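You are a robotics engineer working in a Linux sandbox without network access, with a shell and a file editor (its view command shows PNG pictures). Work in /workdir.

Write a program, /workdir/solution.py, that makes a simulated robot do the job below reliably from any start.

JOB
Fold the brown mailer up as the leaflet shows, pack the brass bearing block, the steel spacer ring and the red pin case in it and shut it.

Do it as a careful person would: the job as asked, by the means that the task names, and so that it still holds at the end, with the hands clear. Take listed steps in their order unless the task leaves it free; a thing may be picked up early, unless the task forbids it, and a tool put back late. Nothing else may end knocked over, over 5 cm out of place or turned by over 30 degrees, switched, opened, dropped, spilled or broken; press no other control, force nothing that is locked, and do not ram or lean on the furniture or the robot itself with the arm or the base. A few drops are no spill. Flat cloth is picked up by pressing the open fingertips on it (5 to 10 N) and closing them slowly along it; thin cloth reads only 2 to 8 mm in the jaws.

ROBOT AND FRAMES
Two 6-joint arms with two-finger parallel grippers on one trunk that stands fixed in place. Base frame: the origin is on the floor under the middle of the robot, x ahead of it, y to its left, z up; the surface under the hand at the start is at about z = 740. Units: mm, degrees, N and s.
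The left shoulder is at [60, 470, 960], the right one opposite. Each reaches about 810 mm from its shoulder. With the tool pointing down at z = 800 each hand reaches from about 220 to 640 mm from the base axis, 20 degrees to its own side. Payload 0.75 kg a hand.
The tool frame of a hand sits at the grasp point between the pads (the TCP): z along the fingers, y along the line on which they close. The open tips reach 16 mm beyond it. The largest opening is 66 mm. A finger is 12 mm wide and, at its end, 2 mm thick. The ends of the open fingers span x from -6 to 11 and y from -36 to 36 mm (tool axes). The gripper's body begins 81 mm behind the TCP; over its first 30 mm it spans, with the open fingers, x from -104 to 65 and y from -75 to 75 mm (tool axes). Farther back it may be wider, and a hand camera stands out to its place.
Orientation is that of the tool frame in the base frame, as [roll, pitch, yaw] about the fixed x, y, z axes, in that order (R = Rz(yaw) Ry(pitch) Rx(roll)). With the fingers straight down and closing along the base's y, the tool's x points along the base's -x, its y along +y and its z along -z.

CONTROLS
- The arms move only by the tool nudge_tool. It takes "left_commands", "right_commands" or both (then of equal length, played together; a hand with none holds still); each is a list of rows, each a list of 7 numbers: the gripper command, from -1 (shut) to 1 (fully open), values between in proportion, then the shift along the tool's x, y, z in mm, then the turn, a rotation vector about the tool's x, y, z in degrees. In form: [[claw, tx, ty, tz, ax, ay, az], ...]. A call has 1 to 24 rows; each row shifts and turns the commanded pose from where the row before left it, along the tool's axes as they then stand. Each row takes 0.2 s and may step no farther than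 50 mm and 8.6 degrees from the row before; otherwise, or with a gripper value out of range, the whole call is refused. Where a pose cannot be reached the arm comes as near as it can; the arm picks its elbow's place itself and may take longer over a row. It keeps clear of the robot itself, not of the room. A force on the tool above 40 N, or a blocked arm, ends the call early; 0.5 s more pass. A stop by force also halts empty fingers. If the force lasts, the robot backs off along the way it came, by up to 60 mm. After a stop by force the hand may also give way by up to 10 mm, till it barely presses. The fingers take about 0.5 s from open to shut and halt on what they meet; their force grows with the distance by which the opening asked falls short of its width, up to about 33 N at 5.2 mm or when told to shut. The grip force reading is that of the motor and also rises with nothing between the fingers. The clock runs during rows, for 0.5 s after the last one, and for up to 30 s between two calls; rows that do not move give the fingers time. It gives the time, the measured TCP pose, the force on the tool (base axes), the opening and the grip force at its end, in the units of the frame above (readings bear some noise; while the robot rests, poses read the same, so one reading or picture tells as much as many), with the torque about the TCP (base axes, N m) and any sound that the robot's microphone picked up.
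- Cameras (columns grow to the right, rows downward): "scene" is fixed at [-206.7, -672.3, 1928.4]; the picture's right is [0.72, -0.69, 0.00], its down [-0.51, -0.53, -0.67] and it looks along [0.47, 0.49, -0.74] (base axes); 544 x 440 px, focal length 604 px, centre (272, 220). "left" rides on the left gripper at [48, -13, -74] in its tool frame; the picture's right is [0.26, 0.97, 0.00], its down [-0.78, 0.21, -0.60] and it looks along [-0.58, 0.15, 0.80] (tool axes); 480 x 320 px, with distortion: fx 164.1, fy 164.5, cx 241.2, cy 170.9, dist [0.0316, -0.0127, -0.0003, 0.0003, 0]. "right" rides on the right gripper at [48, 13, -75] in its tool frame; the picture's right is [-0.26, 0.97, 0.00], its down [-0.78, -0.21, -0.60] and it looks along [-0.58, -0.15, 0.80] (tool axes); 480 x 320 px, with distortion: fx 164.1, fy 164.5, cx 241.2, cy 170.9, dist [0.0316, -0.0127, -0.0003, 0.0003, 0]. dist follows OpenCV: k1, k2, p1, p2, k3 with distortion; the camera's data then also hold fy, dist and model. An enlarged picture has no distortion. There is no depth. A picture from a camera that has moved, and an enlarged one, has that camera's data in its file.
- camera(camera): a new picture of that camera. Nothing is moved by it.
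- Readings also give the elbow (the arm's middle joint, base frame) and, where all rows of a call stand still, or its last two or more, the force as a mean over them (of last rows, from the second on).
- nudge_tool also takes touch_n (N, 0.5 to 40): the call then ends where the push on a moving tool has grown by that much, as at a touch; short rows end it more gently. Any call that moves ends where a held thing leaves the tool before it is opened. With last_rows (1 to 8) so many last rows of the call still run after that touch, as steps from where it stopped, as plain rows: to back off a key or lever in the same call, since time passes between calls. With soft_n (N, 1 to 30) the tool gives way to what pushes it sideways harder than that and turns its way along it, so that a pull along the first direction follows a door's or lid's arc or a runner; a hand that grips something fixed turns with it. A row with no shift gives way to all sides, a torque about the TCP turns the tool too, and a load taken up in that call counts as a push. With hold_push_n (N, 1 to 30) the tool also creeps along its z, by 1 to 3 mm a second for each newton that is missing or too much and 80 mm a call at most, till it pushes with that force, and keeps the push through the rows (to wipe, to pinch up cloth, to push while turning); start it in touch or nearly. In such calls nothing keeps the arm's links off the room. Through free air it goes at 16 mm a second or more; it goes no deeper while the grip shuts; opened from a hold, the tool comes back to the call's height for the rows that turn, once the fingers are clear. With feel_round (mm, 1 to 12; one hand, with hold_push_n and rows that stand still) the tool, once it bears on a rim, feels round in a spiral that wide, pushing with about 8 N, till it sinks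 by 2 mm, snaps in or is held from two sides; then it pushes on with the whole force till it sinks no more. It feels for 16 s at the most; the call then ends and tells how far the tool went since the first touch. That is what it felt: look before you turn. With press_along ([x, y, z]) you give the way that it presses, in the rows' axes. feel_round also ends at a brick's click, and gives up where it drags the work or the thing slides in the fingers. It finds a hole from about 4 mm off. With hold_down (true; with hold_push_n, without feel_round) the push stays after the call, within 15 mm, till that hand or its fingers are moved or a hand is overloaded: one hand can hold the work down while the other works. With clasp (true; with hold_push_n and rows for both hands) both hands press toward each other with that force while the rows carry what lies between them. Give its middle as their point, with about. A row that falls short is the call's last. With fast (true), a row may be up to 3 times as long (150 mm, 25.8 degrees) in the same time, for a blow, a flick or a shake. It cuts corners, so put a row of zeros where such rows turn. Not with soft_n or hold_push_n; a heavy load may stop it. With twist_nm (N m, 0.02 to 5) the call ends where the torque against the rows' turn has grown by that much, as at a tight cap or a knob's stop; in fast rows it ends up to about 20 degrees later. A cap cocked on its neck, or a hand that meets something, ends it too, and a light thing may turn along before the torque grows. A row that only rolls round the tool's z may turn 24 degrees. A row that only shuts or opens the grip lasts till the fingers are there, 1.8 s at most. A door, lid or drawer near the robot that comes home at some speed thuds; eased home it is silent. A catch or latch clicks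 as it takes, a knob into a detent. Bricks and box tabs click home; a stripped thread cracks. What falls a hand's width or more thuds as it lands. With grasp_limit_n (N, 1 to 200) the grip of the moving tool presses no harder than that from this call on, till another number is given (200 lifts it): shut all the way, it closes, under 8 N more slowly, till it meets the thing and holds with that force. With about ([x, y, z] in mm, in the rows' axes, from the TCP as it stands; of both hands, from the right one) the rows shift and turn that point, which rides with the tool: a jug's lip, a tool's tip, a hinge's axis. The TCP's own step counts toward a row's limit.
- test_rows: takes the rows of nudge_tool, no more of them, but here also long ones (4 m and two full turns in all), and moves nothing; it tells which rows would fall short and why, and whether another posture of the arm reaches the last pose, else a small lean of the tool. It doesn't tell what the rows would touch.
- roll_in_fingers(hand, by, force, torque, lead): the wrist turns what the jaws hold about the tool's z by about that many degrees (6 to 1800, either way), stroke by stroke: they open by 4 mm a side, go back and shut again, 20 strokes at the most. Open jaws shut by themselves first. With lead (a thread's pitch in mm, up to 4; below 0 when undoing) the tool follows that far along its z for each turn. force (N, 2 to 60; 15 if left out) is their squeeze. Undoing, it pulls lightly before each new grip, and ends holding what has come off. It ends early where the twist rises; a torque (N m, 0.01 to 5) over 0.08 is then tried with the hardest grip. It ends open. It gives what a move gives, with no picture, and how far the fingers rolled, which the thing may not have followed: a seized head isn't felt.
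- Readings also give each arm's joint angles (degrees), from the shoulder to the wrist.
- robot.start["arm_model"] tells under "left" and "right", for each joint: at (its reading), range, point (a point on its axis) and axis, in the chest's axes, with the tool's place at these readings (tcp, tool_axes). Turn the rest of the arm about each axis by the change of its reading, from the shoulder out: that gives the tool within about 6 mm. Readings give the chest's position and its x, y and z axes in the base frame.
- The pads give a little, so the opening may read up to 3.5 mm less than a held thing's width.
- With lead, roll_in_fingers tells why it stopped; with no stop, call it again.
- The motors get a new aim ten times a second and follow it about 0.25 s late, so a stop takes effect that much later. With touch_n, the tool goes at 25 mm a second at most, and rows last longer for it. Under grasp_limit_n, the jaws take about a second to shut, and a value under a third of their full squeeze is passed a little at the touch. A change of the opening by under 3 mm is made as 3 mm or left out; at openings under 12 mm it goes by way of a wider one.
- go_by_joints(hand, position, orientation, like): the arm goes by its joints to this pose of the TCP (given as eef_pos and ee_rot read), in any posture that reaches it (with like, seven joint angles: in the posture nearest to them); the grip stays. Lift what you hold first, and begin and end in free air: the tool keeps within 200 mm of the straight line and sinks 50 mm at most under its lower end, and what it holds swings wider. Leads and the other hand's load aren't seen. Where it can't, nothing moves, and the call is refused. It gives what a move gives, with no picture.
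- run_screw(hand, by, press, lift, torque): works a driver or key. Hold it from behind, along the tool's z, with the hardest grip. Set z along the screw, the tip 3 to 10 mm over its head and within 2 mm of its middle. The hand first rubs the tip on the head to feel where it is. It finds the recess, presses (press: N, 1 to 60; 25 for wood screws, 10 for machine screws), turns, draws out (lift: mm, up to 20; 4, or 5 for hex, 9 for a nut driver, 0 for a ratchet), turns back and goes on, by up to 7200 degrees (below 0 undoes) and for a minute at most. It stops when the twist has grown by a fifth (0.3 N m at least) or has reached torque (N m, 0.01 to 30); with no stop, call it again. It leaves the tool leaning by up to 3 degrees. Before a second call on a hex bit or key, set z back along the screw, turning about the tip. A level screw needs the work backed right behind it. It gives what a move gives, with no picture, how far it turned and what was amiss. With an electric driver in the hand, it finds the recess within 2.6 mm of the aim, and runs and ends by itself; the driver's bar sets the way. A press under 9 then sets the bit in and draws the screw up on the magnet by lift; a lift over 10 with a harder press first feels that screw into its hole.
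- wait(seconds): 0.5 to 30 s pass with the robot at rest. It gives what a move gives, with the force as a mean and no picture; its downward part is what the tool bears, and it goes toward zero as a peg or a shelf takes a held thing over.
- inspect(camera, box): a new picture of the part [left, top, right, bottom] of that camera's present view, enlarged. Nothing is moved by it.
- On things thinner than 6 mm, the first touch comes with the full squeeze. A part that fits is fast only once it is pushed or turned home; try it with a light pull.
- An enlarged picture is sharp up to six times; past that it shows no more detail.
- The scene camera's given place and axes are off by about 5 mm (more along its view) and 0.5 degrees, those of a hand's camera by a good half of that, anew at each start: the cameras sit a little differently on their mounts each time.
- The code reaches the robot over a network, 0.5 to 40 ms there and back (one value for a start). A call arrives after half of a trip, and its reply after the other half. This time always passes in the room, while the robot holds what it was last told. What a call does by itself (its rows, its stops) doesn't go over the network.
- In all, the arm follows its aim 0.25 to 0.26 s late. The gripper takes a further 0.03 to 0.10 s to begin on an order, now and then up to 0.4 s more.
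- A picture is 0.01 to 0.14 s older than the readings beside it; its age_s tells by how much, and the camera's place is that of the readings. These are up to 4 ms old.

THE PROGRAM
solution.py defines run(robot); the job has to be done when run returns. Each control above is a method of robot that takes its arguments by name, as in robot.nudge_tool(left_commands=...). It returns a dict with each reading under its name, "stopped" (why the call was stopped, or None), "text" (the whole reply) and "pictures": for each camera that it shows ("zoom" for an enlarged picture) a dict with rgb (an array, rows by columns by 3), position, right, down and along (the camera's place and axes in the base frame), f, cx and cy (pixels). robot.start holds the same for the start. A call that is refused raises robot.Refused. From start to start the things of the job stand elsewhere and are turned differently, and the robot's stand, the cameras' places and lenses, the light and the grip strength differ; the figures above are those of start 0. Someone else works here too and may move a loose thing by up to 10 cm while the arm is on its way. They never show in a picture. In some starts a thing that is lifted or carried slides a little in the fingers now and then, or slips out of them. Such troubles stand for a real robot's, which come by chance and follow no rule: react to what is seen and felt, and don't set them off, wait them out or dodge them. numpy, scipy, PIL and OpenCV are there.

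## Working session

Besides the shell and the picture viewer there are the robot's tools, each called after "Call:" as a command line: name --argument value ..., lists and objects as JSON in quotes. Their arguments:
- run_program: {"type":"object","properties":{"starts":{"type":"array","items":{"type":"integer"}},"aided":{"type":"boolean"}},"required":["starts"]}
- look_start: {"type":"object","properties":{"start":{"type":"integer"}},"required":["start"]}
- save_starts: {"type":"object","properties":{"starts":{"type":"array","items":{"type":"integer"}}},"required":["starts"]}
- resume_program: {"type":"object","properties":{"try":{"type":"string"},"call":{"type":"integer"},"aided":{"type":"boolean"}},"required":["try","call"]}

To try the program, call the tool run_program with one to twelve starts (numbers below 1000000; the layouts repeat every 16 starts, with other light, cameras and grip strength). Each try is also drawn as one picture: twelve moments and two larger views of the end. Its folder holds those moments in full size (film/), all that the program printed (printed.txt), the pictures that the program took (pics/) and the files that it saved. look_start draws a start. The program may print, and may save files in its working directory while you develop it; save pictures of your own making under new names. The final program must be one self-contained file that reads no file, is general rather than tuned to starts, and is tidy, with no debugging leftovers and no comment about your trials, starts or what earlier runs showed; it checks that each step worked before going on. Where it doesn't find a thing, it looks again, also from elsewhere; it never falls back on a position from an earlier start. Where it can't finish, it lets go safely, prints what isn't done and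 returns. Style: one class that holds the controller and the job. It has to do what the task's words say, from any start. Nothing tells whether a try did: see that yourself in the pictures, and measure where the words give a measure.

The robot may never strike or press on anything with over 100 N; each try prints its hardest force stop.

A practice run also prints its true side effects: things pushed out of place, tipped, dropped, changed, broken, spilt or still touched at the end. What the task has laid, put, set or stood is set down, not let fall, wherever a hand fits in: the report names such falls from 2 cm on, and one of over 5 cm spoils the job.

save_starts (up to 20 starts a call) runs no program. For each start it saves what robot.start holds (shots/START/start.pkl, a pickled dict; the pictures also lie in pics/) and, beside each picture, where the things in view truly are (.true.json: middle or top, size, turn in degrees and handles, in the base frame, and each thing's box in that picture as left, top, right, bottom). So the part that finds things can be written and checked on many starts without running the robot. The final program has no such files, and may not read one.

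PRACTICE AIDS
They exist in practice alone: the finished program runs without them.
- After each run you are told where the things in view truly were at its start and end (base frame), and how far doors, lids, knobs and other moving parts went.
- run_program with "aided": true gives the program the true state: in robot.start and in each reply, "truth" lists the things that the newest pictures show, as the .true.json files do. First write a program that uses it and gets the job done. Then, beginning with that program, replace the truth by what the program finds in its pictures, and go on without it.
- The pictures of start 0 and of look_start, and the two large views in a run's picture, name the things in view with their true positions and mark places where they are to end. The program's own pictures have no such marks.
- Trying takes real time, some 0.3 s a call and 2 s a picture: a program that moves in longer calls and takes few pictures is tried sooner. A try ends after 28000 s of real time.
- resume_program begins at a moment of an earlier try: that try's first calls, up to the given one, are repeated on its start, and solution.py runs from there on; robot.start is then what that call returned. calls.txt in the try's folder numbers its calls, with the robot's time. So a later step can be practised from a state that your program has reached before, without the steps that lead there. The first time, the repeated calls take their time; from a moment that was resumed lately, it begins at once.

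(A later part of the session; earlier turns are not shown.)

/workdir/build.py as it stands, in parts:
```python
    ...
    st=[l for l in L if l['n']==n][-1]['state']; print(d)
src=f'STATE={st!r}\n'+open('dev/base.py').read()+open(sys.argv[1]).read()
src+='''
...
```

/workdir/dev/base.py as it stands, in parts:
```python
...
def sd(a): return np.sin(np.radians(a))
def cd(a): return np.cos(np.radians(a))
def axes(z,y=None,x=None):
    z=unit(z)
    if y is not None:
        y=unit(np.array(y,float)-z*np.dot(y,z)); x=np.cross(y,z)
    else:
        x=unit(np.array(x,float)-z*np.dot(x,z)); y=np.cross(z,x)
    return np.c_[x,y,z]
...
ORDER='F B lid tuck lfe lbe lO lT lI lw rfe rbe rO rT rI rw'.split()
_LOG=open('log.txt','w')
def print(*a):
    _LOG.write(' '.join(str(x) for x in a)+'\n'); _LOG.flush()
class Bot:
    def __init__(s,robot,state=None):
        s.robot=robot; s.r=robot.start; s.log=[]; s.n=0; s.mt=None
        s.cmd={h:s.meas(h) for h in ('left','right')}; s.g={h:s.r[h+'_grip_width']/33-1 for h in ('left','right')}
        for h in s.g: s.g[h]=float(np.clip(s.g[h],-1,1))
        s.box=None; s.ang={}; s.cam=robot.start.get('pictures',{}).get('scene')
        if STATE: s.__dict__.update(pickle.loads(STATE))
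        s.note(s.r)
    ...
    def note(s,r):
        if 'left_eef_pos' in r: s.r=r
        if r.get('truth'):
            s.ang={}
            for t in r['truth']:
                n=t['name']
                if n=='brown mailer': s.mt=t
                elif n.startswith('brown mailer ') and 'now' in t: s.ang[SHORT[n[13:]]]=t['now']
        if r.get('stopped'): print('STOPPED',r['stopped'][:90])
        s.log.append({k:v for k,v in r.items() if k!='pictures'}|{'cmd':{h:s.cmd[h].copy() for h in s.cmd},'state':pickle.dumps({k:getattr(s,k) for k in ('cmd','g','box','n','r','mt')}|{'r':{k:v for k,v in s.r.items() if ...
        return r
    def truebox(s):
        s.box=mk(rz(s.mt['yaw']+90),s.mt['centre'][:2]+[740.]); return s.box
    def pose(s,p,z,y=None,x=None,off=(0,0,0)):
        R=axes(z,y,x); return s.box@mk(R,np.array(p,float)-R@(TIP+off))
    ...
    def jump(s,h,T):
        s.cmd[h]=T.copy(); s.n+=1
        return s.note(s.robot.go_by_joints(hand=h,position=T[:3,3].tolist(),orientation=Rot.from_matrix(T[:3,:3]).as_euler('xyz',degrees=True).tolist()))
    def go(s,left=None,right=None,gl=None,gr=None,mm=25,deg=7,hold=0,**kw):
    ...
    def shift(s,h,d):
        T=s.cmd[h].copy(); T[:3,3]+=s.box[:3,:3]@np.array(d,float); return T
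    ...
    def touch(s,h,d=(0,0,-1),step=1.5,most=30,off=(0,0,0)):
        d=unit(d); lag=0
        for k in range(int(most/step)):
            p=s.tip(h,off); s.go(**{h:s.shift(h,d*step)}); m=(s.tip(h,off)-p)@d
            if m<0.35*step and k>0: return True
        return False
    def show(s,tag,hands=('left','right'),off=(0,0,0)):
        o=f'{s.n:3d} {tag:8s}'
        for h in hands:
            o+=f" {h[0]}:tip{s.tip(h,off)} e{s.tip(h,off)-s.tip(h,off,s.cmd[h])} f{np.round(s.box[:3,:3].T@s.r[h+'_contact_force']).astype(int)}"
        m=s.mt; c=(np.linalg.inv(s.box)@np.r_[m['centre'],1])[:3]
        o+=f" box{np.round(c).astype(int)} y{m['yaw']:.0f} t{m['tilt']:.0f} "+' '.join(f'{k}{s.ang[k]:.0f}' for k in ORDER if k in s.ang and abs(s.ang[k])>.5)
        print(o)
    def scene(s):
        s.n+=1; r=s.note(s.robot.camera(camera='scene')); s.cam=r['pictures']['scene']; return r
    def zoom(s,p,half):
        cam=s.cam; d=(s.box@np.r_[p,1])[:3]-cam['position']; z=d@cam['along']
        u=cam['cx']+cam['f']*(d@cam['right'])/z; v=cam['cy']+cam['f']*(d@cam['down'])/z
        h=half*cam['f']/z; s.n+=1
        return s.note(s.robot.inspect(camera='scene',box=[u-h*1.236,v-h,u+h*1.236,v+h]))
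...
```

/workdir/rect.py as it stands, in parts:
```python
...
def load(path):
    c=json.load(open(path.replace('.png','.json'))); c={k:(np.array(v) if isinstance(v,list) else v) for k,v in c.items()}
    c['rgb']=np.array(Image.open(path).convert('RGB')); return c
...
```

```bash
cd /workdir && cat > kin.py <<'E'
import numpy as np, pickle
from scipy.spatial.transform import Rotation as Rot
J=[0,1,3,4,5,6]
def rod(a,t):
    K=np.array([[0,-a[2],a[1]],[a[2],0,-a[0]],[-a[1],a[0],0]]); return np.eye(3)+np.sin(t)*K+(1-np.cos(t))*K@K
class Arm:
    def __init__(s,m,chest=(0,0,960.)):
        s.at=np.radians(np.array(m['at'])[J]); s.P=np.array(m['point'])[J]+chest; s.A=np.array(m['axis'])[J]; s.A/=np.linalg.norm(s.A,axis=1)[:,None]
        s.lim=np.radians(np.array(m['range'])[J]); s.T=np.eye(4); s.T[:3,:3]=Rot.from_matrix(np.array(m['tool_axes']).T).as_matrix(); s.T[:3,3]=np.array(m['tcp'])+chest
    def fk(s,q,full=False):
        R=np.eye(3);p=np.zeros(3);As=[];Ps=[]
        for i in range(6):
            As.append(R@s.A[i]);Ps.append(R@s.P[i]+p)
            r=rod(s.A[i],q[i]-s.at[i]); p=p+R@(s.P[i]-r@s.P[i]); R=R@r
        T=np.eye(4);T[:3,:3]=R@s.T[:3,:3];T[:3,3]=R@s.T[:3,3]+p
        if not full: return T
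        As=np.array(As);Ps=np.array(Ps)
        return T,np.r_[np.cross(As,T[:3,3]-Ps).T,As.T],As,Ps
    def ik(s,T,q,n=30):
        q=np.array(q,float)
        for k in range(n):
            M,Jm,_,_=s.fk(q,True); e=np.r_[T[:3,3]-M[:3,3],200*Rot.from_matrix(T[:3,:3]@M[:3,:3].T).as_rotvec()]
            if np.linalg.norm(e)<.02: break
            Jm=Jm*np.array([1,1,1,200,200,200])[:,None]
            d=np.linalg.solve(Jm.T@Jm+np.eye(6)*25,Jm.T@e); d*=min(1,.3/np.abs(d).max())
            q=np.clip(q+d,s.lim[:,0],s.lim[:,1])
        return q,np.linalg.norm(e)
E
cat > t.py <<'E'
from kin import *
np.set_printoptions(precision=2,suppress=True,linewidth=200)
st=pickle.load(open('shots/14/start.pkl','rb'))
for h in ('left','right'):
    A=Arm(st['arm_model'][h]); T,_,As,Ps=A.fk(np.zeros(6),True); print(h,'\n',T,'\n',np.c_[As,Ps])
A=Arm(st['arm_model']['left'])
D=[];Tq=[];Q=[]
for run in ('006','007','008'):
  L=pickle.load(open(f'runs/{run}_start14/log.pkl','rb'))
  for l in L[4:]:
    if 'left_eef_pos' not in l: continue
    q=np.radians(np.array(l['left_joint angles'])[J]); T,Jm,_,_=A.fk(q,True)
    M=np.eye(4);M[:3,:3]=Rot.from_euler('xyz',l['left_ee_rot'],degrees=True).as_matrix();M[:3,3]=l['left_eef_pos']
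    qm,_=A.ik(M,q); qc,e=A.ik(l['cmd']['left'],q)
    tau=Jm[:3].T@np.array(l['left_contact_force'])/1000+Jm[3:].T@np.array(l['left_ft_torque'])
    D.append(np.degrees(qc-qm));Tq.append(-tau);Q.append(np.r_[T[:3,3]-M[:3,3],np.degrees(qm-q)])
D=np.array(D);Tq=np.array(Tq);print(np.std(Q,0),np.mean(Q,0))
for i in range(6):
    c=np.polyfit(D[:,i],Tq[:,i],1); print(i,'kp',c[0]*57.3,'off',c[1],'res',np.std(np.polyval(c,D[:,i])-Tq[:,i]))
print(np.c_[D,Tq][-32:])
E
python3 t.py
```

```text
left 
 [[   1.      0.     -0.    119.33]
 [  -0.      1.      0.    470.03]
 [   0.     -0.      1.   1759.69]
 [   0.      0.      0.      1.  ]] 
 [[   0.      0.     -1.     60.    470.    912.  ]
 [   0.      1.      0.     60.    470.    960.  ]
 [   0.      1.     -0.    119.51  469.99 1259.96]
 [   0.     -0.     -1.    119.41  470.03 1460.01]
 [   0.      1.     -0.    119.49  470.02 1559.96]
 [   0.     -0.     -1.    119.47  469.96 1664.68]]
right 
 [[   1.     -0.     -0.    119.47]
 [   0.      1.      0.   -470.06]
 [   0.     -0.      1.   1759.7 ]
 [   0.      0.      0.      1.  ]] 
 [[   0.      0.      1.     60.   -470.    911.9 ]
 [   0.      1.      0.     60.   -470.    960.  ]
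 [   0.      1.     -0.    119.49 -470.01 1260.01]
 [  -0.     -0.      1.    119.49 -469.96 1460.07]
 [   0.      1.     -0.    119.54 -470.04 1560.05]
 [  -0.      0.      1.    119.52 -470.01 1664.77]]
[0.29 0.22 0.27 0.04 0.04 0.04 0.08 0.05 0.08] [ 0.08 -0.03  0.01  0.   -0.01  0.03  0.02 -0.01 -0.03]
0 kp 56.94316383468803 off -0.03275912422262577 res 0.4783039852000058
1 kp 125.71723269486569 off 1.3706107083948331 res 0.8216902630954883
2 kp 214.7766304835799 off 1.1375664595792598 res 0.7713367597815745
3 kp 28.682041610289573 off 0.20453731408576942 res 0.48520322280683065
4 kp 92.2491222223218 off -0.49930338317802214 res 0.7864504944540022
5 kp 3.7629903071848942 off -0.012477489132269431 res 0.0942349418176009
[[ 0.37 -0.09 -0.55  0.59  0.24 -0.55 -0.37  0.77 -1.02  0.4  -0.93 -0.04]
 [ 0.36 -0.   -0.56  0.62  0.25 -0.64 -0.24  0.54 -1.01  0.4  -0.73 -0.04]
 [ 0.32 -0.03 -0.61  0.53  0.26 -0.54 -0.07  1.39 -1.04  0.35 -1.09 -0.11]
 [ 0.45  0.1  -0.64  0.64  0.04 -0.61  0.61  2.98 -1.58  0.63 -1.43 -0.14]
 [ 0.45 -0.22 -0.55  0.47  0.05 -0.33  0.44  1.47 -2.24  0.76 -0.85 -0.15]
 [ 1.23 -0.17 -0.74  1.02 -0.14 -0.15  1.48  1.73 -2.56  1.17 -0.72 -0.04]
 [ 1.93 -0.06 -0.91  1.4  -0.27 -0.32  2.4   2.22 -3.41  1.48 -0.66 -0.12]
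 [ 2.57 -0.09 -1.05  1.55 -0.36 -0.37  3.06  2.4  -4.41  1.89 -0.56 -0.11]
 [ 2.97  0.08 -1.1   1.5  -0.13 -0.7   3.71  2.83 -4.14  1.75 -0.28 -0.22]
 [ 0.35 -0.73 -0.37  0.29  0.39 -0.03 -0.29 -0.39 -1.37  0.66 -0.16  0.17]
 [ 0.42 -1.41 -0.26  0.11  0.3   0.2   0.65 -2.12 -0.6   0.22  1.21  0.05]
 [ 0.39 -1.4  -0.17  0.28  0.37 -0.1   0.66 -2.25 -0.66  0.27  1.22  0.04]
 [ 0.46 -1.4  -0.08  0.3   0.28 -0.06  0.41 -2.27 -0.49  0.22  1.2   0.06]
 [-0.2  -1.26  0.2   0.21  0.46 -0.08  0.43 -1.33  1.08 -0.36  1.37  0.05]
 [ 0.77 -1.24 -0.74  0.55  0.11 -0.02  0.47 -2.48 -1.44  0.58  0.96  0.05]
 [-0.41  0.11 -0.34  0.5   0.53 -0.55 -0.27  1.06  0.61 -0.22 -0.46 -0.05]
 [ 0.61 -1.56 -0.64  0.53  0.02 -0.09  0.74 -2.21 -1.77  0.65  0.64  0.03]
 [-0.49  0.    0.06  0.53  0.48 -0.67 -0.02  1.29  1.3  -0.5  -0.29 -0.07]
 [ 0.69 -0.15 -1.08  0.92 -0.16  0.08 -0.46  0.72 -1.89  0.73 -0.93  0.15]
 [-0.22 -0.01 -0.12  0.68  0.43 -0.53 -0.07  1.11  0.89 -0.33 -0.27 -0.02]
 [ 0.56 -0.12 -1.    1.06 -0.07 -0.35 -0.46  0.3  -1.94  0.72 -0.72  0.19]
 [-0.22 -0.74  0.21  0.82  0.35 -0.8   0.54  0.46  1.39 -0.47  0.4  -0.02]
 [-0.13 -0.74  0.01  0.81  0.23 -0.76  0.48  0.03  0.96 -0.35  0.51 -0.05]
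 [-0.41 -1.32  0.11 -0.05  0.59 -0.52  0.98 -1.07  1.45 -0.68  1.29 -0.21]
 [ 0.4  -1.46 -0.78 -0.74 -0.14  1.15  0.75 -1.98 -1.27  0.5   0.58  0.01]
 [ 0.3  -0.47 -0.44  1.25 -0.29 -0.58 -0.39  0.66 -1.6   0.51 -0.75  0.21]
 [ 0.28 -0.59 -0.22  1.37 -0.24 -1.48  0.22  1.38 -0.81  0.17 -0.57 -0.  ]
 [ 0.4  -0.52 -0.48  1.08 -0.2  -1.13 -0.03  1.26 -1.34  0.24 -0.69 -0.02]
 [ 0.37 -0.6  -0.48  0.86 -0.08 -0.87  0.02  1.4  -0.78  0.16 -0.55 -0.01]
 [ 0.41 -0.26 -0.65  0.68 -0.07 -0.63 -0.23  2.4  -1.    0.21 -0.82  0.01]
 [ 0.43  0.2  -0.52  1.08 -0.33 -1.09  0.2   4.54 -1.15  0.21 -1.2  -0.04]
 [-0.26 -1.43  0.47  1.46  0.15 -1.67  0.53 -0.99  1.72 -0.41  1.02 -0.06]]
```

```bash
cd /workdir && cat > sim.py <<'E'
"""Own approximate replica of the cell, for designing motions (dev only)."""
import numpy as np, mujoco, pickle, json, cv2
from scipy.spatial.transform import Rotation as Rot
from scipy.spatial import ConvexHull
from kin import Arm, J
TH=2.8
def fm(a,k=1e-3): return ' '.join(f'{v*k:.6g}' for v in np.ravel(a))
def mir(P,sx=1,sy=1): return [(x*sx,y*sy) for x,y in P]
EAR=[(69.5,106),(69.5,164),(73,167.3),(122,167.3),(135,142),(137,106)]
WING=[(142,98.5),(144,112),(152,127),(168,144),(196,161),(240,161),(262,98.5)]
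def rect(x0,x1,y0,y1): return [(x0,y0),(x1,y0),(x1,y1),(x0,y1)]
PAN={'floor':(None,None,None,rect(-66.5,66.5,-108.3,108.3)),
 'F':('floor',(-66.5,0),(0,1,0),rect(-139,-66.5,-105.5,105.5)),
 'B':('floor',(66.5,0),(0,-1,0),rect(66.5,139.8,-105.5,105.5)),
 'lid':('B',(139.8,0),(0,-1,0),rect(139.8,268.8,-97.5,97.5)),
 'tuck':('lid',(268.8,0),(0,-1,0),[(268.8,-92.5),(318,-92.5),(331,-87),(336,-74),(336,74),(331,87),(318,92.5),(268.8,92.5)])}
for s,k in ((1,'l'),(-1,'r')):
    PAN[k+'fe']=('F',(0,104.8*s),(s,0,0),mir(EAR,-1,s)); PAN[k+'be']=('B',(0,104.8*s),(s,0,0),mir(EAR,1,s))
    PAN[k+'O']=('floor',(0,108.3*s),(s,0,0),mir(rect(-68,68,108.3,181.3),1,s))
    PAN[k+'T']=(k+'O',(0,181.3*s),(s,0,0),mir(rect(-64,64,181.3,188.1),1,s))
    PAN[k+'I']=(k+'T',(0,188.1*s),(s,0,0),mir([(-64,188.1),(64,188.1),(61,259.3),(-61,259.3)],1,s))
    PAN[k+'w']=('lid',(0,97.3*s),(s,0,0),mir(WING,1,s))
LEN={'F':211,'B':211,'lid':195,'tuck':185,'fe':67,'be':67,'O':133,'T':128,'I':128,'w':120}
LONG={'F':'front wall','B':'back wall','lid':'lid','tuck':'tuck flap'}
for s in ('left','right'):
    for n,k in (('outer wall','O'),('wall top','T'),('inner wall','I'),('front ear','fe'),('back ear','be'),('lid wing','w')): LONG[s[0]+k]=s+' '+n
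ITEMS={'brass bearing block':('box',(35,17,8),.25),'steel spacer ring':('cylinder',(25,8),.15),'red pin case':('box',(46,9,9),.03)}
FING=np.array([(-2.5,0,16),(7.5,0,16),(-2.5,2,16),(7.5,2,16),(-31,1.5,-48),(31,1.5,-48),(-31,30,-48),(24,30,-48),(-24,4,-73),(24,4,-73),(-24,29,-73),(24,29,-73),(-10,0,-5),(14,0,-5)],float)
KP=[60,200,220,30,50,10];FR=[.42,2,1.6,.2,.25,.08];DAMP=[7,22,22,3,5,1]
DEF=dict(k=.5,alpha=.52,y0=8,lim=175,limT=110,mu_t=.4,mu_c=.4,mu_f=1.2,dens=.5,brk=.15,hid=0,fric=.008,latch=1.)
class Refused(Exception): pass
class Sim:
    Refused=Refused
    def __init__(s,start,seed=0,**par):
        s.par=P=DEF|par; s.rng=np.random.default_rng(seed)
        st=pickle.load(open(f'/workdir/shots/{start%16}/start.pkl','rb')); s.st=st
        tr={t['name']:t for c in ('scene','left','right') for t in json.load(open(f'/workdir/shots/{start%16}/pics/000_{c}.true.json'))['things']}
        s.arm={h:Arm(st['arm_model'][h]) for h in ('left','right')}
        A='';W='';ACT='';EQ='';EX=''
        fr=lambda mu,pr:f'friction="{mu} .004 .0001" priority="{pr}"'
        for h,a in s.arm.items():
            T,_,As,Ps=a.fk(np.zeros(6),True); y=Ps[0][1]; ct='contype="%d" conaffinity="%d"'%((2,13) if h=='left' else (4,11))
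            geo=[f'<geom name="{h}_base" type="cylinder" size=".05 .04" pos="{fm([60,y,915])}" contype="0" conaffinity="0" mass=".5"/>',
                 f'<geom name="{h}_upper" type="box" size=".025 .035 .16" pos="{fm([60,y,1110])}" contype="0" conaffinity="0" mass=".1"/>',
                 f'<geom name="{h}_fore" type="box" size=".022 .03 .1" pos="{fm([119.5,y,1350])}" {ct} mass=".1"/>',
                 f'<geom name="{h}_fore2" type="box" size=".03 .036 .058" pos="{fm([119.5,y,1518])}" {ct} mass=".1"/>',
                 f'<geom name="{h}_wrist" type="box" size=".025 .033 .035" pos="{fm([119.5,y,1595])}" {ct} mass=".05"/>','']
            for i in range(6):
                W+=f'<body name="{h}{i}" gravcomp="{.0 if i>1 else 1}"><joint name="{h}{i}" pos="{fm(Ps[i])}" axis="{fm(As[i],1)}" range="{fm(a.lim[i],1)}" frictionloss="{FR[i]}" damping="{DAMP[i]}" armature="{[.2,.4,.4,.05,.05,.01][i]}" solreffriction=".004 1" solimpfriction=".999 .999 .001"/>'+geo[i]
                ACT+=f'<position name="{h}{i}" joint="{h}{i}" kp="{KP[i]}"/>'
            sy=-13 if h=='left' else 13
            W+=f'<body name="{h}_tool" pos="{fm(T[:3,3])}"><geom name="{h}_rail" type="box" size=".032 .077 .0135" pos="-.002 0 -.0865" {ct} mass=".12"/><geom name="{h}_motor" type="box" size=".026 .02 .018" pos="-.016 0 -.116" {ct} mass=".05"/>'
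            W+=f'<geom name="{h}_cam" type="sphere" size=".0125" pos="{fm([51,sy,-79])}" {ct} mass=".001"/><geom name="{h}_bracket" type="box" size=".036 .023 .014" pos="-.078 0 -.113" euler="0 .45 0" {ct} mass=".04"/>'
            for k in (1,-1):
                A+=f'<mesh name="{h}f{k}" vertex="{fm(FING*[1,k,1])}"/>'
                W+=f'<body name="{h}_f{k}" gravcomp="1"><joint name="{h}g{k}" type="slide" axis="0 {k} 0" range="0 .033" damping="60" armature=".3"/><geom name="{h}_fing{k}" type="mesh" mesh="{h}f{k}" {ct} mass=".01" {fr(P["mu_f"],3)} condim="4" rgba=".25 .25 .25 1"/></body>'
            W+='</body>'*7
            EQ+=f'<joint joint1="{h}g1" joint2="{h}g-1" solref=".003 1" solimp=".999 .999 .001"/>'
            ACT+=f'<position name="{h}g" joint="{h}g1" kp="25000" forcerange="-66 66" forcelimited="true"/>'
        def body(n):
            nonlocal A
            par,piv,ax,poly=PAN[n]; V=[(x,y,z) for x,y in poly for z in (-TH/2,TH/2)]
            area=ConvexHull(poly).volume; c=np.mean(poly,0); ext=np.ptp(poly,axis=0)
            o=f'<body name="{n}"'
            if par is None:
                m=tr['brown mailer']; o+=f' pos="{fm(m["centre"][:2]+[740+TH/2])}" euler="0 0 {np.radians(m["yaw"]+90)}"><freejoint name="floor"/>'
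            else:
                lim=P['limT'] if n[1:] in ('T','I') else P['lim']
                o+=f'><joint name="{n}" pos="{fm(piv+(0,))}" axis="{fm(ax,1)}" range="-1.6 {np.radians(lim)}" armature="2e-5" damping="{.012*s.L(n)}" frictionloss="{P["fric"]*s.L(n)}" solreflimit=".003 1" solimplimit=".999 .999 .001" solreffriction=".004 1" solimpfriction=".99 .99 .001"/>'
            if len(poly)==4 and n[1:]!='I': o+=f'<geom name="{n}" type="box" pos="{fm([*c,0])}" size="{fm([*ext/2,TH/2])}"'
            else: A+=f'<mesh name="{n}" vertex="{fm(V)}"/>'; o+=f'<geom name="{n}" type="mesh" mesh="{n}"'
            o+=f' mass="{area*1e-6*P["dens"]}" contype="1" conaffinity="15" {fr(P["mu_c"],1)} rgba=".72 .53 .33 1"/>'
            return o+''.join(body(k) for k in PAN if PAN[k][0]==n)+'</body>'
        W+=body('floor')
        for k in 'lr': EX+=f'<exclude body1="{k}O" body2="{k}I"/><exclude body1="floor" body2="{k}I"/>' if P.get('excl',1) else ''
        for n,(ty,sz,ms) in ITEMS.items():
            t=tr[n]; W+=f'<body name="{n}" pos="{fm(t["centre"])}" euler="0 0 {np.radians(t["yaw"])}"><freejoint/><geom name="{n}" type="{ty}" size="{fm(sz)}" mass="{ms}" contype="1" conaffinity="15" {fr(.4,1)} rgba="{ {"b":".8 .7 .2","s":".7 .7 .75","r":".8 .1 .1"}[n[0]]} 1"/></body>'
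        W+=f'<geom name="table" type="box" size=".45 .7 .05" pos=".45 0 .69" contype="8" conaffinity="7" {fr(P["mu_t"],2)} rgba=".3 .42 .6 1"/>'
        W+='<geom name="platform" type="box" size=".1 .7 .012" pos=".08 0 .823" contype="8" conaffinity="7" rgba=".15 .15 .15 1"/>'
        W+='<geom name="leaflet" type="box" size=".002 .2 .14" pos=".76 -.08 .85" euler="0 .6 0" contype="8" conaffinity="7" rgba=".9 .9 .9 1"/>'
        xml=f'<mujoco><compiler angle="radian" autolimits="true"/><option timestep=".0015" integrator="implicitfast" cone="elliptic" impratio="5"/><default><geom solref=".004 1" solimp=".99 .999 .0005" rgba=".33 .33 .36 1"/></default><asset>{A}</asset><worldbody>{W}</worldbody><contact>{EX}</contact><equality>{EQ}</equality><actuator>{ACT}</actuator></mujoco>'
        s.m=m=mujoco.MjModel.from_xml_string(xml); s.d=d=mujoco.MjData(m)
        s.qi={h:np.array([m.joint(f'{h}{i}').qposadr[0] for i in range(6)]) for h in s.arm}
        s.ai={h:np.array([m.actuator(f'{h}{i}').id for i in range(6)]) for h in s.arm}
        s.H=[n for n in PAN if n!='floor']; s.hj=np.array([m.joint(n).id for n in s.H]); s.hq=m.jnt_qposadr[s.hj]; s.hd=m.jnt_dofadr[s.hj]
        s.hl=np.array([s.L(n) for n in s.H]); s.top=np.zeros(len(s.H)); s.rest=np.zeros(len(s.H)); s.latched={'l':False,'r':False}
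        s.cmd={};s.qc={};s.gc={};s.off={}
        for h,a in s.arm.items():
            s.off[h]=np.radians(s.rng.normal(0,1,6)*[.15,.15,.15,.5,.5,1.])*P['hid']
            d.qpos[s.qi[h]]=a.at+s.off[h]; s.qc[h]=a.at.copy(); s.cmd[h]=a.fk(a.at); s.gc[h]=.033
            for k in (1,-1): d.joint(f'{h}g{k}').qpos=.033
        s.aim={h:s.qc[h].copy() for h in s.arm}; s.gaim=dict(s.gc); s.touched={}; s.frames=[]; s.ncall=0; s.maxf=0
        s.gname=[m.geom(i).name for i in range(m.ngeom)]; s.isrob=np.array([n.startswith(('left_','right_')) for n in s.gname])
        s.run(.6); s.t0=d.time; s.start=s.reply()|{'arm_model':st['arm_model'],'pictures':st['pictures']}
    def L(s,n): return LEN[n if n in LEN else n[1:]]/1000
    def crease(s):
        P=s.par; th=s.d.qpos[s.hq]; s.top=np.maximum(s.top,th)
        s.rest=np.maximum(s.rest,P['alpha']*(th-np.radians(P['y0']))); s.rest=np.minimum(s.rest,np.maximum(th,0)*.8+np.radians(15))
        a=np.degrees(s.top); yM=np.where(a<9,P['brk']*np.maximum(a,1)/9,P['brk']*(P.get('soft',.75)+(1-P.get('soft',.75))*np.exp(-(a-9)/15)))
        k=yM/np.maximum(np.maximum(s.top,np.radians(1))-P['alpha']*np.maximum(s.top-np.radians(P['y0']),0),1e-3)*s.hl
        s.m.jnt_stiffness[s.hj]=k; s.m.qpos_spring[s.hq]=s.rest
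        ang=dict(zip(s.H,np.degrees(th)))
        for c in 'lr':
            if ang[c+'O']>60 and ang[c+'T']+ang[c+'I']>150:
                e=s.d.body('floor').xmat.reshape(3,3).T@(s.d.body(c+'I').xpos+s.d.body(c+'I').xmat.reshape(3,3)@np.array([0,.2593*(1 if c=='l' else -1),0])-s.d.body('floor').xpos)
                if abs(e[1])>.1015-s.par['latch']/1000 and e[2]<.004: s.latched[c]=True
            if s.latched[c]:
                for n in 'OTI':
                    i=s.H.index(c+n); s.m.jnt_stiffness[s.hj[i]]=4.; s.m.qpos_spring[s.hq[i]]=np.pi/2
    def run(s,T,ramp=None):
        n=max(1,int(round(T/.015))); q0={h:s.qc[h].copy() for h in s.arm}; f6=np.zeros(6)
        for i in range(n):
            for h in s.arm:
                if ramp and h in ramp: s.qc[h]=q0[h]+(ramp[h]-q0[h])*(i+1)/n
                s.aim[h]+=(s.qc[h]-s.aim[h])*.15; s.d.ctrl[s.ai[h]]=s.aim[h]+s.off[h]
                s.gaim[h]+=np.clip(s.gc[h]-s.gaim[h],-.001,.001); s.d.actuator(h+'g').ctrl=s.gaim[h]
            s.crease(); mujoco.mj_step(s.m,s.d,10)
            if i%3==0:
                G=s.d.contact.geom
                for k in np.nonzero(s.isrob[G].any(1))[0] if len(G) else []:
                    mujoco.mj_contactForce(s.m,s.d,k,f6); key=tuple(sorted((s.gname[G[k,0]],s.gname[G[k,1]]),key=lambda n:not n.startswith(('left_','right_'))))
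                    if f6[0]>0: s.touched[key]=max(s.touched.get(key,0),f6[0])
    def wrench(s,h):
        a=s.arm[h]; q=s.d.qpos[s.qi[h]]-s.off[h]; T,Jm,_,Ps=a.fk(q,True); Jm=Jm*np.array([1e-3]*3+[1]*3)[:,None]
        di=s.m.jnt_dofadr[[s.m.joint(f'{h}{i}').id for i in range(6)]]
        tau=s.d.actuator_force[s.ai[h]]-s.d.qfrc_bias[di]+s.d.qfrc_gravcomp[di]-s.m.dof_damping[di]*s.d.qvel[di]
        return T,q,-np.linalg.solve(Jm@Jm.T+1e-4*np.eye(6),Jm@tau),Ps
    def truth(s):
        o=[]
        for n,b in [('brown mailer','floor')]+[(n,n) for n in ITEMS]:
            R=s.d.body(b).xmat.reshape(3,3); o.append(dict(name=n,centre=(s.d.body(b).xpos*1000).tolist(),yaw=np.degrees(np.arctan2(R[1,0],R[0,0]))-(90 if b=='floor' else 0),tilt=np.degrees(np.arccos(min(1,R[2,2])))))
        return o+[dict(name='brown mailer '+LONG[n],now=float(np.degrees(s.d.qpos[q]))) for n,q in zip(s.H,s.hq)]
    def reply(s,stopped=None):
        r={'stopped':stopped,'text':'','time':s.d.time-getattr(s,'t0',s.d.time),'truth':s.truth(),'pictures':{},'touched':s.touched,'chest position':[0,0,960.]}; s.touched={}
        for h in s.arm:
            T,q,w,Ps=s.wrench(h)
            r|={h+'_eef_pos':T[:3,3].tolist(),h+'_ee_rot':Rot.from_matrix(T[:3,:3]).as_euler('xyz',degrees=True).tolist(),h+'_contact_force':w[:3].tolist(),h+'_ft_torque':w[3:].tolist(),h+'_grip_width':float(s.d.joint(h+'g1').qpos[0]*2000),h+'_gripper_force':abs(float(s.d.actuator(h+'g').force[0]))/2,h+'_joint angles':np.insert(np.degrees(q),2,0).tolist()}
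        return r
    def keep(s): s.frames.append((s.ncall,s.d.time-s.t0,s.d.geom_xpos.copy(),s.d.geom_xmat.copy()))
    def nudge_tool(s,left_commands=None,right_commands=None,grasp_limit_n=None,**kw):
        rows={h:r for h,r in (('left',left_commands),('right',right_commands)) if r}; stop=None; s.ncall+=1
        N=len(next(iter(rows.values()))); assert N<=24
        for h in rows:
            if grasp_limit_n: s.m.actuator(h+'g').forcerange=[-2*min(33,grasp_limit_n),66]
            for r in rows[h]:
                if np.linalg.norm(r[1:4])>50 or np.linalg.norm(r[4:])>8.6 or abs(r[0])>1: raise Refused(str(r))
        for i in range(N):
            ramp={}
            for h in rows:
                r=rows[h][i]; D=np.eye(4); D[:3,:3]=Rot.from_rotvec(r[4:],degrees=True).as_matrix(); D[:3,3]=r[1:4]
                s.cmd[h]=s.cmd[h]@D; ramp[h],e=s.arm[h].ik(s.cmd[h],s.qc[h]); s.gc[h]=(r[0]+1)*.0165-(.002 if r[0]<=-1 else 0)
                if e>2: s.touched[(h,'UNREACHED')]=max(e,s.touched.get((h,'UNREACHED'),0))
            s.run(max(.2,max(np.abs(ramp[h]-s.qc[h]).max() for h in rows)/1.5),ramp); s.keep()
            f=max(np.linalg.norm(s.wrench(h)[2][:3]) for h in rows); s.maxf=max(s.maxf,f)
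            if f>40:
                stop=f'force {f:.0f} in row {i+1}'
                for h in rows: s.cmd[h],s.qc[h],_,_=s.wrench(h)
                break
        s.run(.5); s.keep(); return s.reply(stop)
    def go_by_joints(s,hand,position,orientation,like=None):
        T=np.eye(4);T[:3,:3]=Rot.from_euler('xyz',orientation,degrees=True).as_matrix();T[:3,3]=position; a=s.arm[hand]; s.ncall+=1
        ref=s.qc[hand] if like is None else np.radians(np.array(like)[J]); sol=[a.ik(T,q,80) for q in [ref]+[ref*[1,1,1,0,0,0]+np.radians([0,0,0,u,v,w]) for u in (-90,0,90) for v in (-60,60) for w in (-90,90)]]
        sol=[q for q,e in sol if e<1]
        if not sol: raise Refused('no posture')
        q=min(sol,key=lambda q:np.abs(q-ref).sum()); s.cmd[hand]=T; q0=s.qc[hand].copy(); n=int(np.abs(q-q0).max()/.2)+2
        for i in range(n): s.run(.2,{hand:q0+(q-q0)*(i+1)/n}); s.keep()
        s.run(.6); s.keep(); return s.reply()
    def wait(s,seconds): s.ncall+=1; s.run(min(seconds,2)); return s.reply()
    def camera(s,camera): s.ncall+=1; return {'truth':s.truth(),'pictures':{camera:s.st['pictures'][camera]}}
    def inspect(s,camera,box): s.ncall+=1; return {'truth':s.truth(),'pictures':{}}
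    def tris(s):
        if hasattr(s,'_t'): return s._t
        out=[]
        for g in range(s.m.ngeom):
            ty=s.m.geom_type[g]; z=s.m.geom_size[g]
            if ty==7: k=s.m.geom_dataid[g]; V=s.m.mesh_vert[s.m.mesh_vertadr[k]:s.m.mesh_vertadr[k]+s.m.mesh_vertnum[k]]
            elif ty==5: V=np.array([(z[0]*np.cos(t),z[0]*np.sin(t),u*z[1]) for t in np.arange(10)*np.pi/5 for u in (-1,1)])
            else: V=np.array([(a,b,c) for a in (-1,1) for b in (-1,1) for c in (-1,1)])*(z if ty==6 else z[0]*.8)
            h=ConvexHull(V); out.append((V[h.simplices],h.equations[:,:3]))
        s._t=out; return out
    def draw(s,fr,az=200,el=35,half=230,size=(400,320),at=None,hide=('platform',)):
        n,t,X,M=fr; W,H=size; a,e=np.radians([az,el]); back=np.array([np.cos(a)*np.cos(e),np.sin(a)*np.cos(e),np.sin(e)]); rt=np.array([-np.sin(a),np.cos(a),0]); C=np.array([rt,np.cross(rt,back),-back])
        c=X[s.m.geom('floor').id]*1000; c[2]=800; c=c if at is None else np.array(at); k=W/2/half
        Z=np.full((H,W),1e9); I=np.full((H,W,3),235,np.uint8); ID=np.full((H,W),-1); N=np.zeros((H,W),np.float32); light=np.array([-.3,.45,.84])
        for g,(T,Nn) in enumerate(s.tris()):
            if s.gname[g] in hide or s.gname[g].endswith(('_base','_upper')): continue
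            R=M[g].reshape(3,3); P=((T@R.T+X[g])*1000-c)@C.T*k+[W/2,H/2,0]; Nw=Nn@R.T; col=s.m.geom_rgba[g,:3]*(np.array([1,1.35,1]) if s.gname[g].startswith('left_') else 1)
            for p,nw in zip(P,Nw):
                if nw@back<=1e-3: continue
                x0,y0=np.maximum(np.floor(p[:,:2].min(0)),0).astype(int); x1,y1=np.minimum(np.ceil(p[:,:2].max(0))+1,[W,H]).astype(int)
                if x1<=x0 or y1<=y0: continue
                mk=np.zeros((y1-y0,x1-x0),np.uint8); cv2.fillConvexPoly(mk,np.round((p[:,:2]-[x0,y0])*16).astype(np.int32),1,8,4)
                nc=C@nw; z=np.clip(p[0,2]-(nc[0]*(np.arange(x0,x1)[None]-p[0,0])+nc[1]*(np.arange(y0,y1)[:,None]-p[0,1]))/nc[2],p[:,2].min(),p[:,2].max())
                w=(mk>0)&(z<Z[y0:y1,x0:x1]); Z[y0:y1,x0:x1][w]=z[w]; I[y0:y1,x0:x1][w]=np.clip(col*255*(.8+.4*(nw@light)),0,255); ID[y0:y1,x0:x1][w]=g
        ed=(ID[1:,1:]!=ID[:-1,1:])|(ID[1:,1:]!=ID[1:,:-1]); I[1:,1:][ed]//=2
        cv2.putText(I,f'{n} {t:.1f}s',(4,14),0,.5,(255,255,0),1); return I
    def film(s,path,calls=None,n=12,cols=4,ends=False,**kw):
        F=[f for f in s.frames if calls is None or calls[0]<=f[0]<=calls[1]]
        if ends: F=[f for i,f in enumerate(F) if i==len(F)-1 or F[i+1][0]!=f[0]]
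        F=[F[int(round(i))] for i in np.linspace(0,len(F)-1,min(n,len(F)))]
        ims=[s.draw(f,**kw) for f in F]; ims+=[ims[0]*0]*(-len(ims)%cols)
        cv2.imwrite(path,np.vstack([np.hstack(ims[i:i+cols]) for i in range(0,len(ims),cols)])[...,::-1])
E
python3 - <<'E'
s=open('/workdir/dev/base.py').read()
s=s.replace("        print(o)\n","""        if s.tch: o+='\\n        '+' '.join(f"{k[0][0]}{k[0][k[0].find('_'):]}>{k[1]}:{v:.1f}" for k,v in s.tch.items())
        s.tch={}; print(o)
""")
s=s.replace("s.n=0; s.mt=None","s.n=0; s.mt=None; s.tch={}")
s=s.replace("        if r.get('truth'):","        for k,v in r.get('touched',{}).items(): s.tch[k]=max(v,s.tch.get(k,0))\n        if r.get('truth'):")
open('/workdir/dev/base.py','w').write(s)
E
cat > rs.py <<'E'
import sys,time,warnings; warnings.filterwarnings('ignore')
from sim import *
def runsim(exp,start,seed=0,quiet=False,**par):
    g={'STATE':None}; exec(open('dev/base.py').read().replace("open('log.txt','w')","__import__('sys').stdout" if not quiet else "open('/dev/null','w')")+open(exp).read(),g)
    S=Sim(start,seed,**par); b=g['Bot'](S); t=time.time()
    try: g['run'](b)
    except Exception:
        import traceback; traceback.print_exc()
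    if not quiet: print('real',round(time.time()-t,1),'sim',round(b.r['time'],1))
    return S,b
if __name__=='__main__':
    kw=eval('dict(%s)'%(sys.argv[3] if len(sys.argv)>3 else '')); fk=eval('dict(%s)'%(sys.argv[4] if len(sys.argv)>4 else ''))
    S,b=runsim(sys.argv[1],int(sys.argv[2]),**kw); S.film('pics/f.png',**fk)
E
cat > dev/e1.py <<'E'
def run(b):
    b.truebox()
    z=[0,-cd(35),-sd(35)]
    R=axes(z,x=[-1,0,0]); sgn=-np.sign(R[2,1]); off=(0,34*sgn,0)
    P=lambda y,h: b.pose([4,y-4,h+5],z,x=[-1,0,0],off=off)
    b.jump('left',P(285,40))
    zr=[0,sd(25),-cd(25)]
    b.jump('right',b.pose([0,-75,60],zr,x=[-1,0,0]))
    b.scene()
    b.go(gr=-1,right=[b.pose([0,-75,20],zr,x=[-1,0,0]),b.pose([0,-75,4],zr,x=[-1,0,0])],left=[P(275,10),P(268,2)]); b.touch('left',off=off); b.show('hold',off=(0,0,0))
    b.go(left=[b.shift('left',d) for d in ([0,-4,2],[0,-10,2],[0,-16,4],[0,-18,10])]); b.show('in',['left'],off)
    A=lambda a,r=130: P(108.3+r*cd(a),r*sd(a))
    b.go(left=[A(t) for t in np.linspace(5,95,6)],mm=40); b.show('a95',['left'],off)
    b.wait(10); b.show('wait',[])
    b.go(left=[A(70),A(45,140),A(45,220)],mm=45); b.show('rest',[])
    z=[0,-cd(45),-sd(45)]
    A=lambda a,r=65: b.pose([0,108.3+r*cd(a)+4*sd(a)-4,r*sd(a)+1.5-4*cd(a)+4],z,x=[-1,0,0])
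    b.go(left=[b.pose([0,320,60],z,x=[-1,0,0]),b.pose([0,270,30],z,x=[-1,0,0])],gl=-1,mm=45)
    b.go(left=[A(25,125),A(50,120),A(80,110),A(110,90),A(135,70)],mm=40); b.show('a135',['left'])
    for a in (155,170,180,184):
        b.go(left=A(a)); b.show(f'a{a}',['left'])
    b.zoom([0,60,30],150)
    b.go(left=[A(150,75),A(120,100),A(90,120),A(45,140)],mm=40); b.show('back',['left'])
E
python3 rs.py dev/e1.py 14 "" "az=180,el=15,half=330"
```

```text
  9 hold     l:tip[  1.2 247.   28.7] e[-2.8  2.5  1.3] f[-8  4 13] r:tip[ -3.1 -73.1   4.8] e[-3.1  1.9  0.8] f[1 3 7] box[0 0 1] y-92 t0 
        l_fing1>table:3.9
 10 in       l:tip[ -2.7 250.3   2.8] e[-6.7  4.3 -6.7] f[-3  3 -6] box[  1 -10   1] y-91 t0 
        l_fing1>table:23.0 l_fing1>lI:0.4
 11 a95      l:tip[  2.8  97.6 131.9] e[-1.2  4.6 -2.6] f[-8  8  3] box[  2 -13   1] y-91 t0 
        l_fing1>lI:0.4
 12 wait     box[  2 -13   1] y-91 t0 
 13 rest     box[  2 -13   1] y-91 t0 
 15 a135     l:tip[-1.3 62.7 55.8] e[-1.3  5.1 -2.1] f[-6  8  7] box[  2 -13   1] y-91 t0 
 16 a155     l:tip[-1.2 52.1 34.4] e[-1.2  5.  -2.2] f[-5  8  7] box[  2 -13   1] y-91 t0 
 17 a170     l:tip[-1.1 46.  18.5] e[-1.1  5.  -2.2] f[-5  8  7] box[  2 -13   1] y-91 t0 
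 18 a180     l:tip[-1.  44.2  7.3] e[-1.   4.9 -2.2] f[-5  8  8] box[  2 -13   1] y-91 t0 
 19 a184     l:tip[-0.6 43.8  3.6] e[-0.6  4.7 -1.3] f[-6  8  9] box[  2 -13   1] y-91 t0 
        l_fing1>floor:1.4
 21 back     l:tip[ -1.6 205.2  95.6] e[-1.6 -0.9 -6.1] f[ 9 -5 -5] box[  2 -13   1] y-91 t0 
        l_fing1>floor:1.6
real 2.5 sim 25.7
```

View /workdir/pics/f.png

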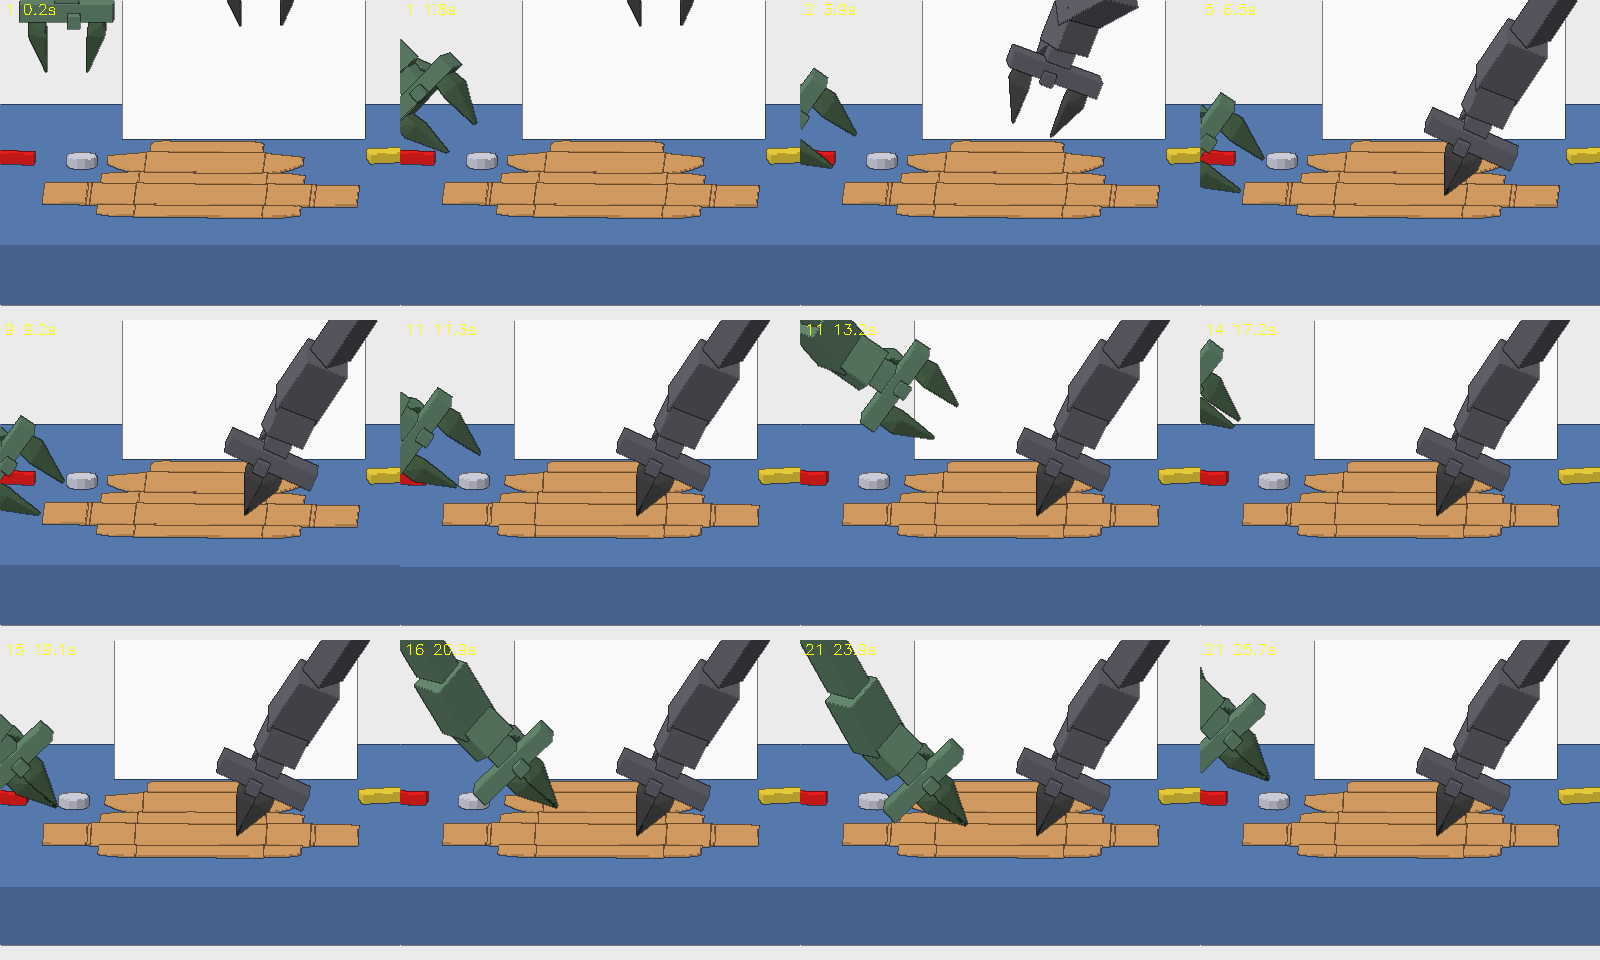

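```bash
cd /workdir
python3 - <<'E'
s=open('dev/e1.py').read()
s=s.replace("b.touch('left',off=off);","b.touch('right'); b.go(right=b.shift('right',[0,0,-3])); b.touch('left',off=off);")
open('dev/e1.py','w').write(s)
E
python3 rs.py dev/e1.py 14 "" "az=180,el=15,half=330,calls=(15,40),size=(400,260)"
```

```text
 12 hold     l:tip[  1.2 247.   28.7] e[-2.8  2.5  1.3] f[-8  4 13] r:tip[ -2.3 -71.9   3.3] e[-2.3  3.1  5.3] f[-2 -2 12] box[1 1 1] y-92 t0 
        r_fing-1>floor:6.3 l_fing1>table:3.9
 13 in       l:tip[  1.4 259.7   1. ] e[-2.6 13.7 -8.5] f[-3 10 -4] box[1 0 1] y-92 t0 
        l_fing1>table:23.0 r_fing-1>floor:19.7 l_fing1>lI:13.3
 14 a95      l:tip[  2.8  97.6 131.9] e[-1.2  4.6 -2.6] f[-8  8  3] box[ 4 -5  1] y-93 t0 lT-1 lI17
        l_fing1>table:3.2 l_fing1>lI:15.4 r_fing-1>floor:21.8
 15 wait     box[ 4 -5  1] y-93 t0 lT-1 lI17
        r_fing-1>floor:5.0
 16 rest     box[ 4 -5  1] y-93 t0 lT-1 lI17
        r_fing-1>floor:4.7
 18 a135     l:tip[-1.3 62.7 55.8] e[-1.3  5.1 -2.1] f[-6  8  7] box[ 4 -5  1] y-93 t0 lT-1 lI17
        r_fing-1>floor:4.6
 19 a155     l:tip[-1.2 52.1 34.4] e[-1.2  5.  -2.2] f[-5  8  7] box[ 4 -5  1] y-93 t0 lT-1 lI17
        r_fing-1>floor:4.5
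 20 a170     l:tip[-1.1 46.  18.5] e[-1.1  5.  -2.2] f[-5  8  7] box[ 4 -5  1] y-93 t0 lT-1 lI17
        r_fing-1>floor:4.5
 21 a180     l:tip[-1.  44.2  7.3] e[-1.   4.9 -2.2] f[-5  8  8] box[ 4 -5  1] y-93 t0 lT-1 lI17
        r_fing-1>floor:4.5
 22 a184     l:tip[-0.8 44.1  3.6] e[-0.8  4.9 -1.4] f[-6  9 10] box[ 4 -5  1] y-93 t0 lT-1 lI17
        r_fing-1>floor:4.8 l_fing1>floor:3.7
 24 back     l:tip[ -1.6 205.2  95.6] e[-1.6 -0.9 -6.1] f[ 9 -5 -5] box[ 4 -5  1] y-93 t0 lT-1 lI17
        l_fing1>floor:1.4 r_fing-1>floor:4.5
real 5.7 sim 27.8
```

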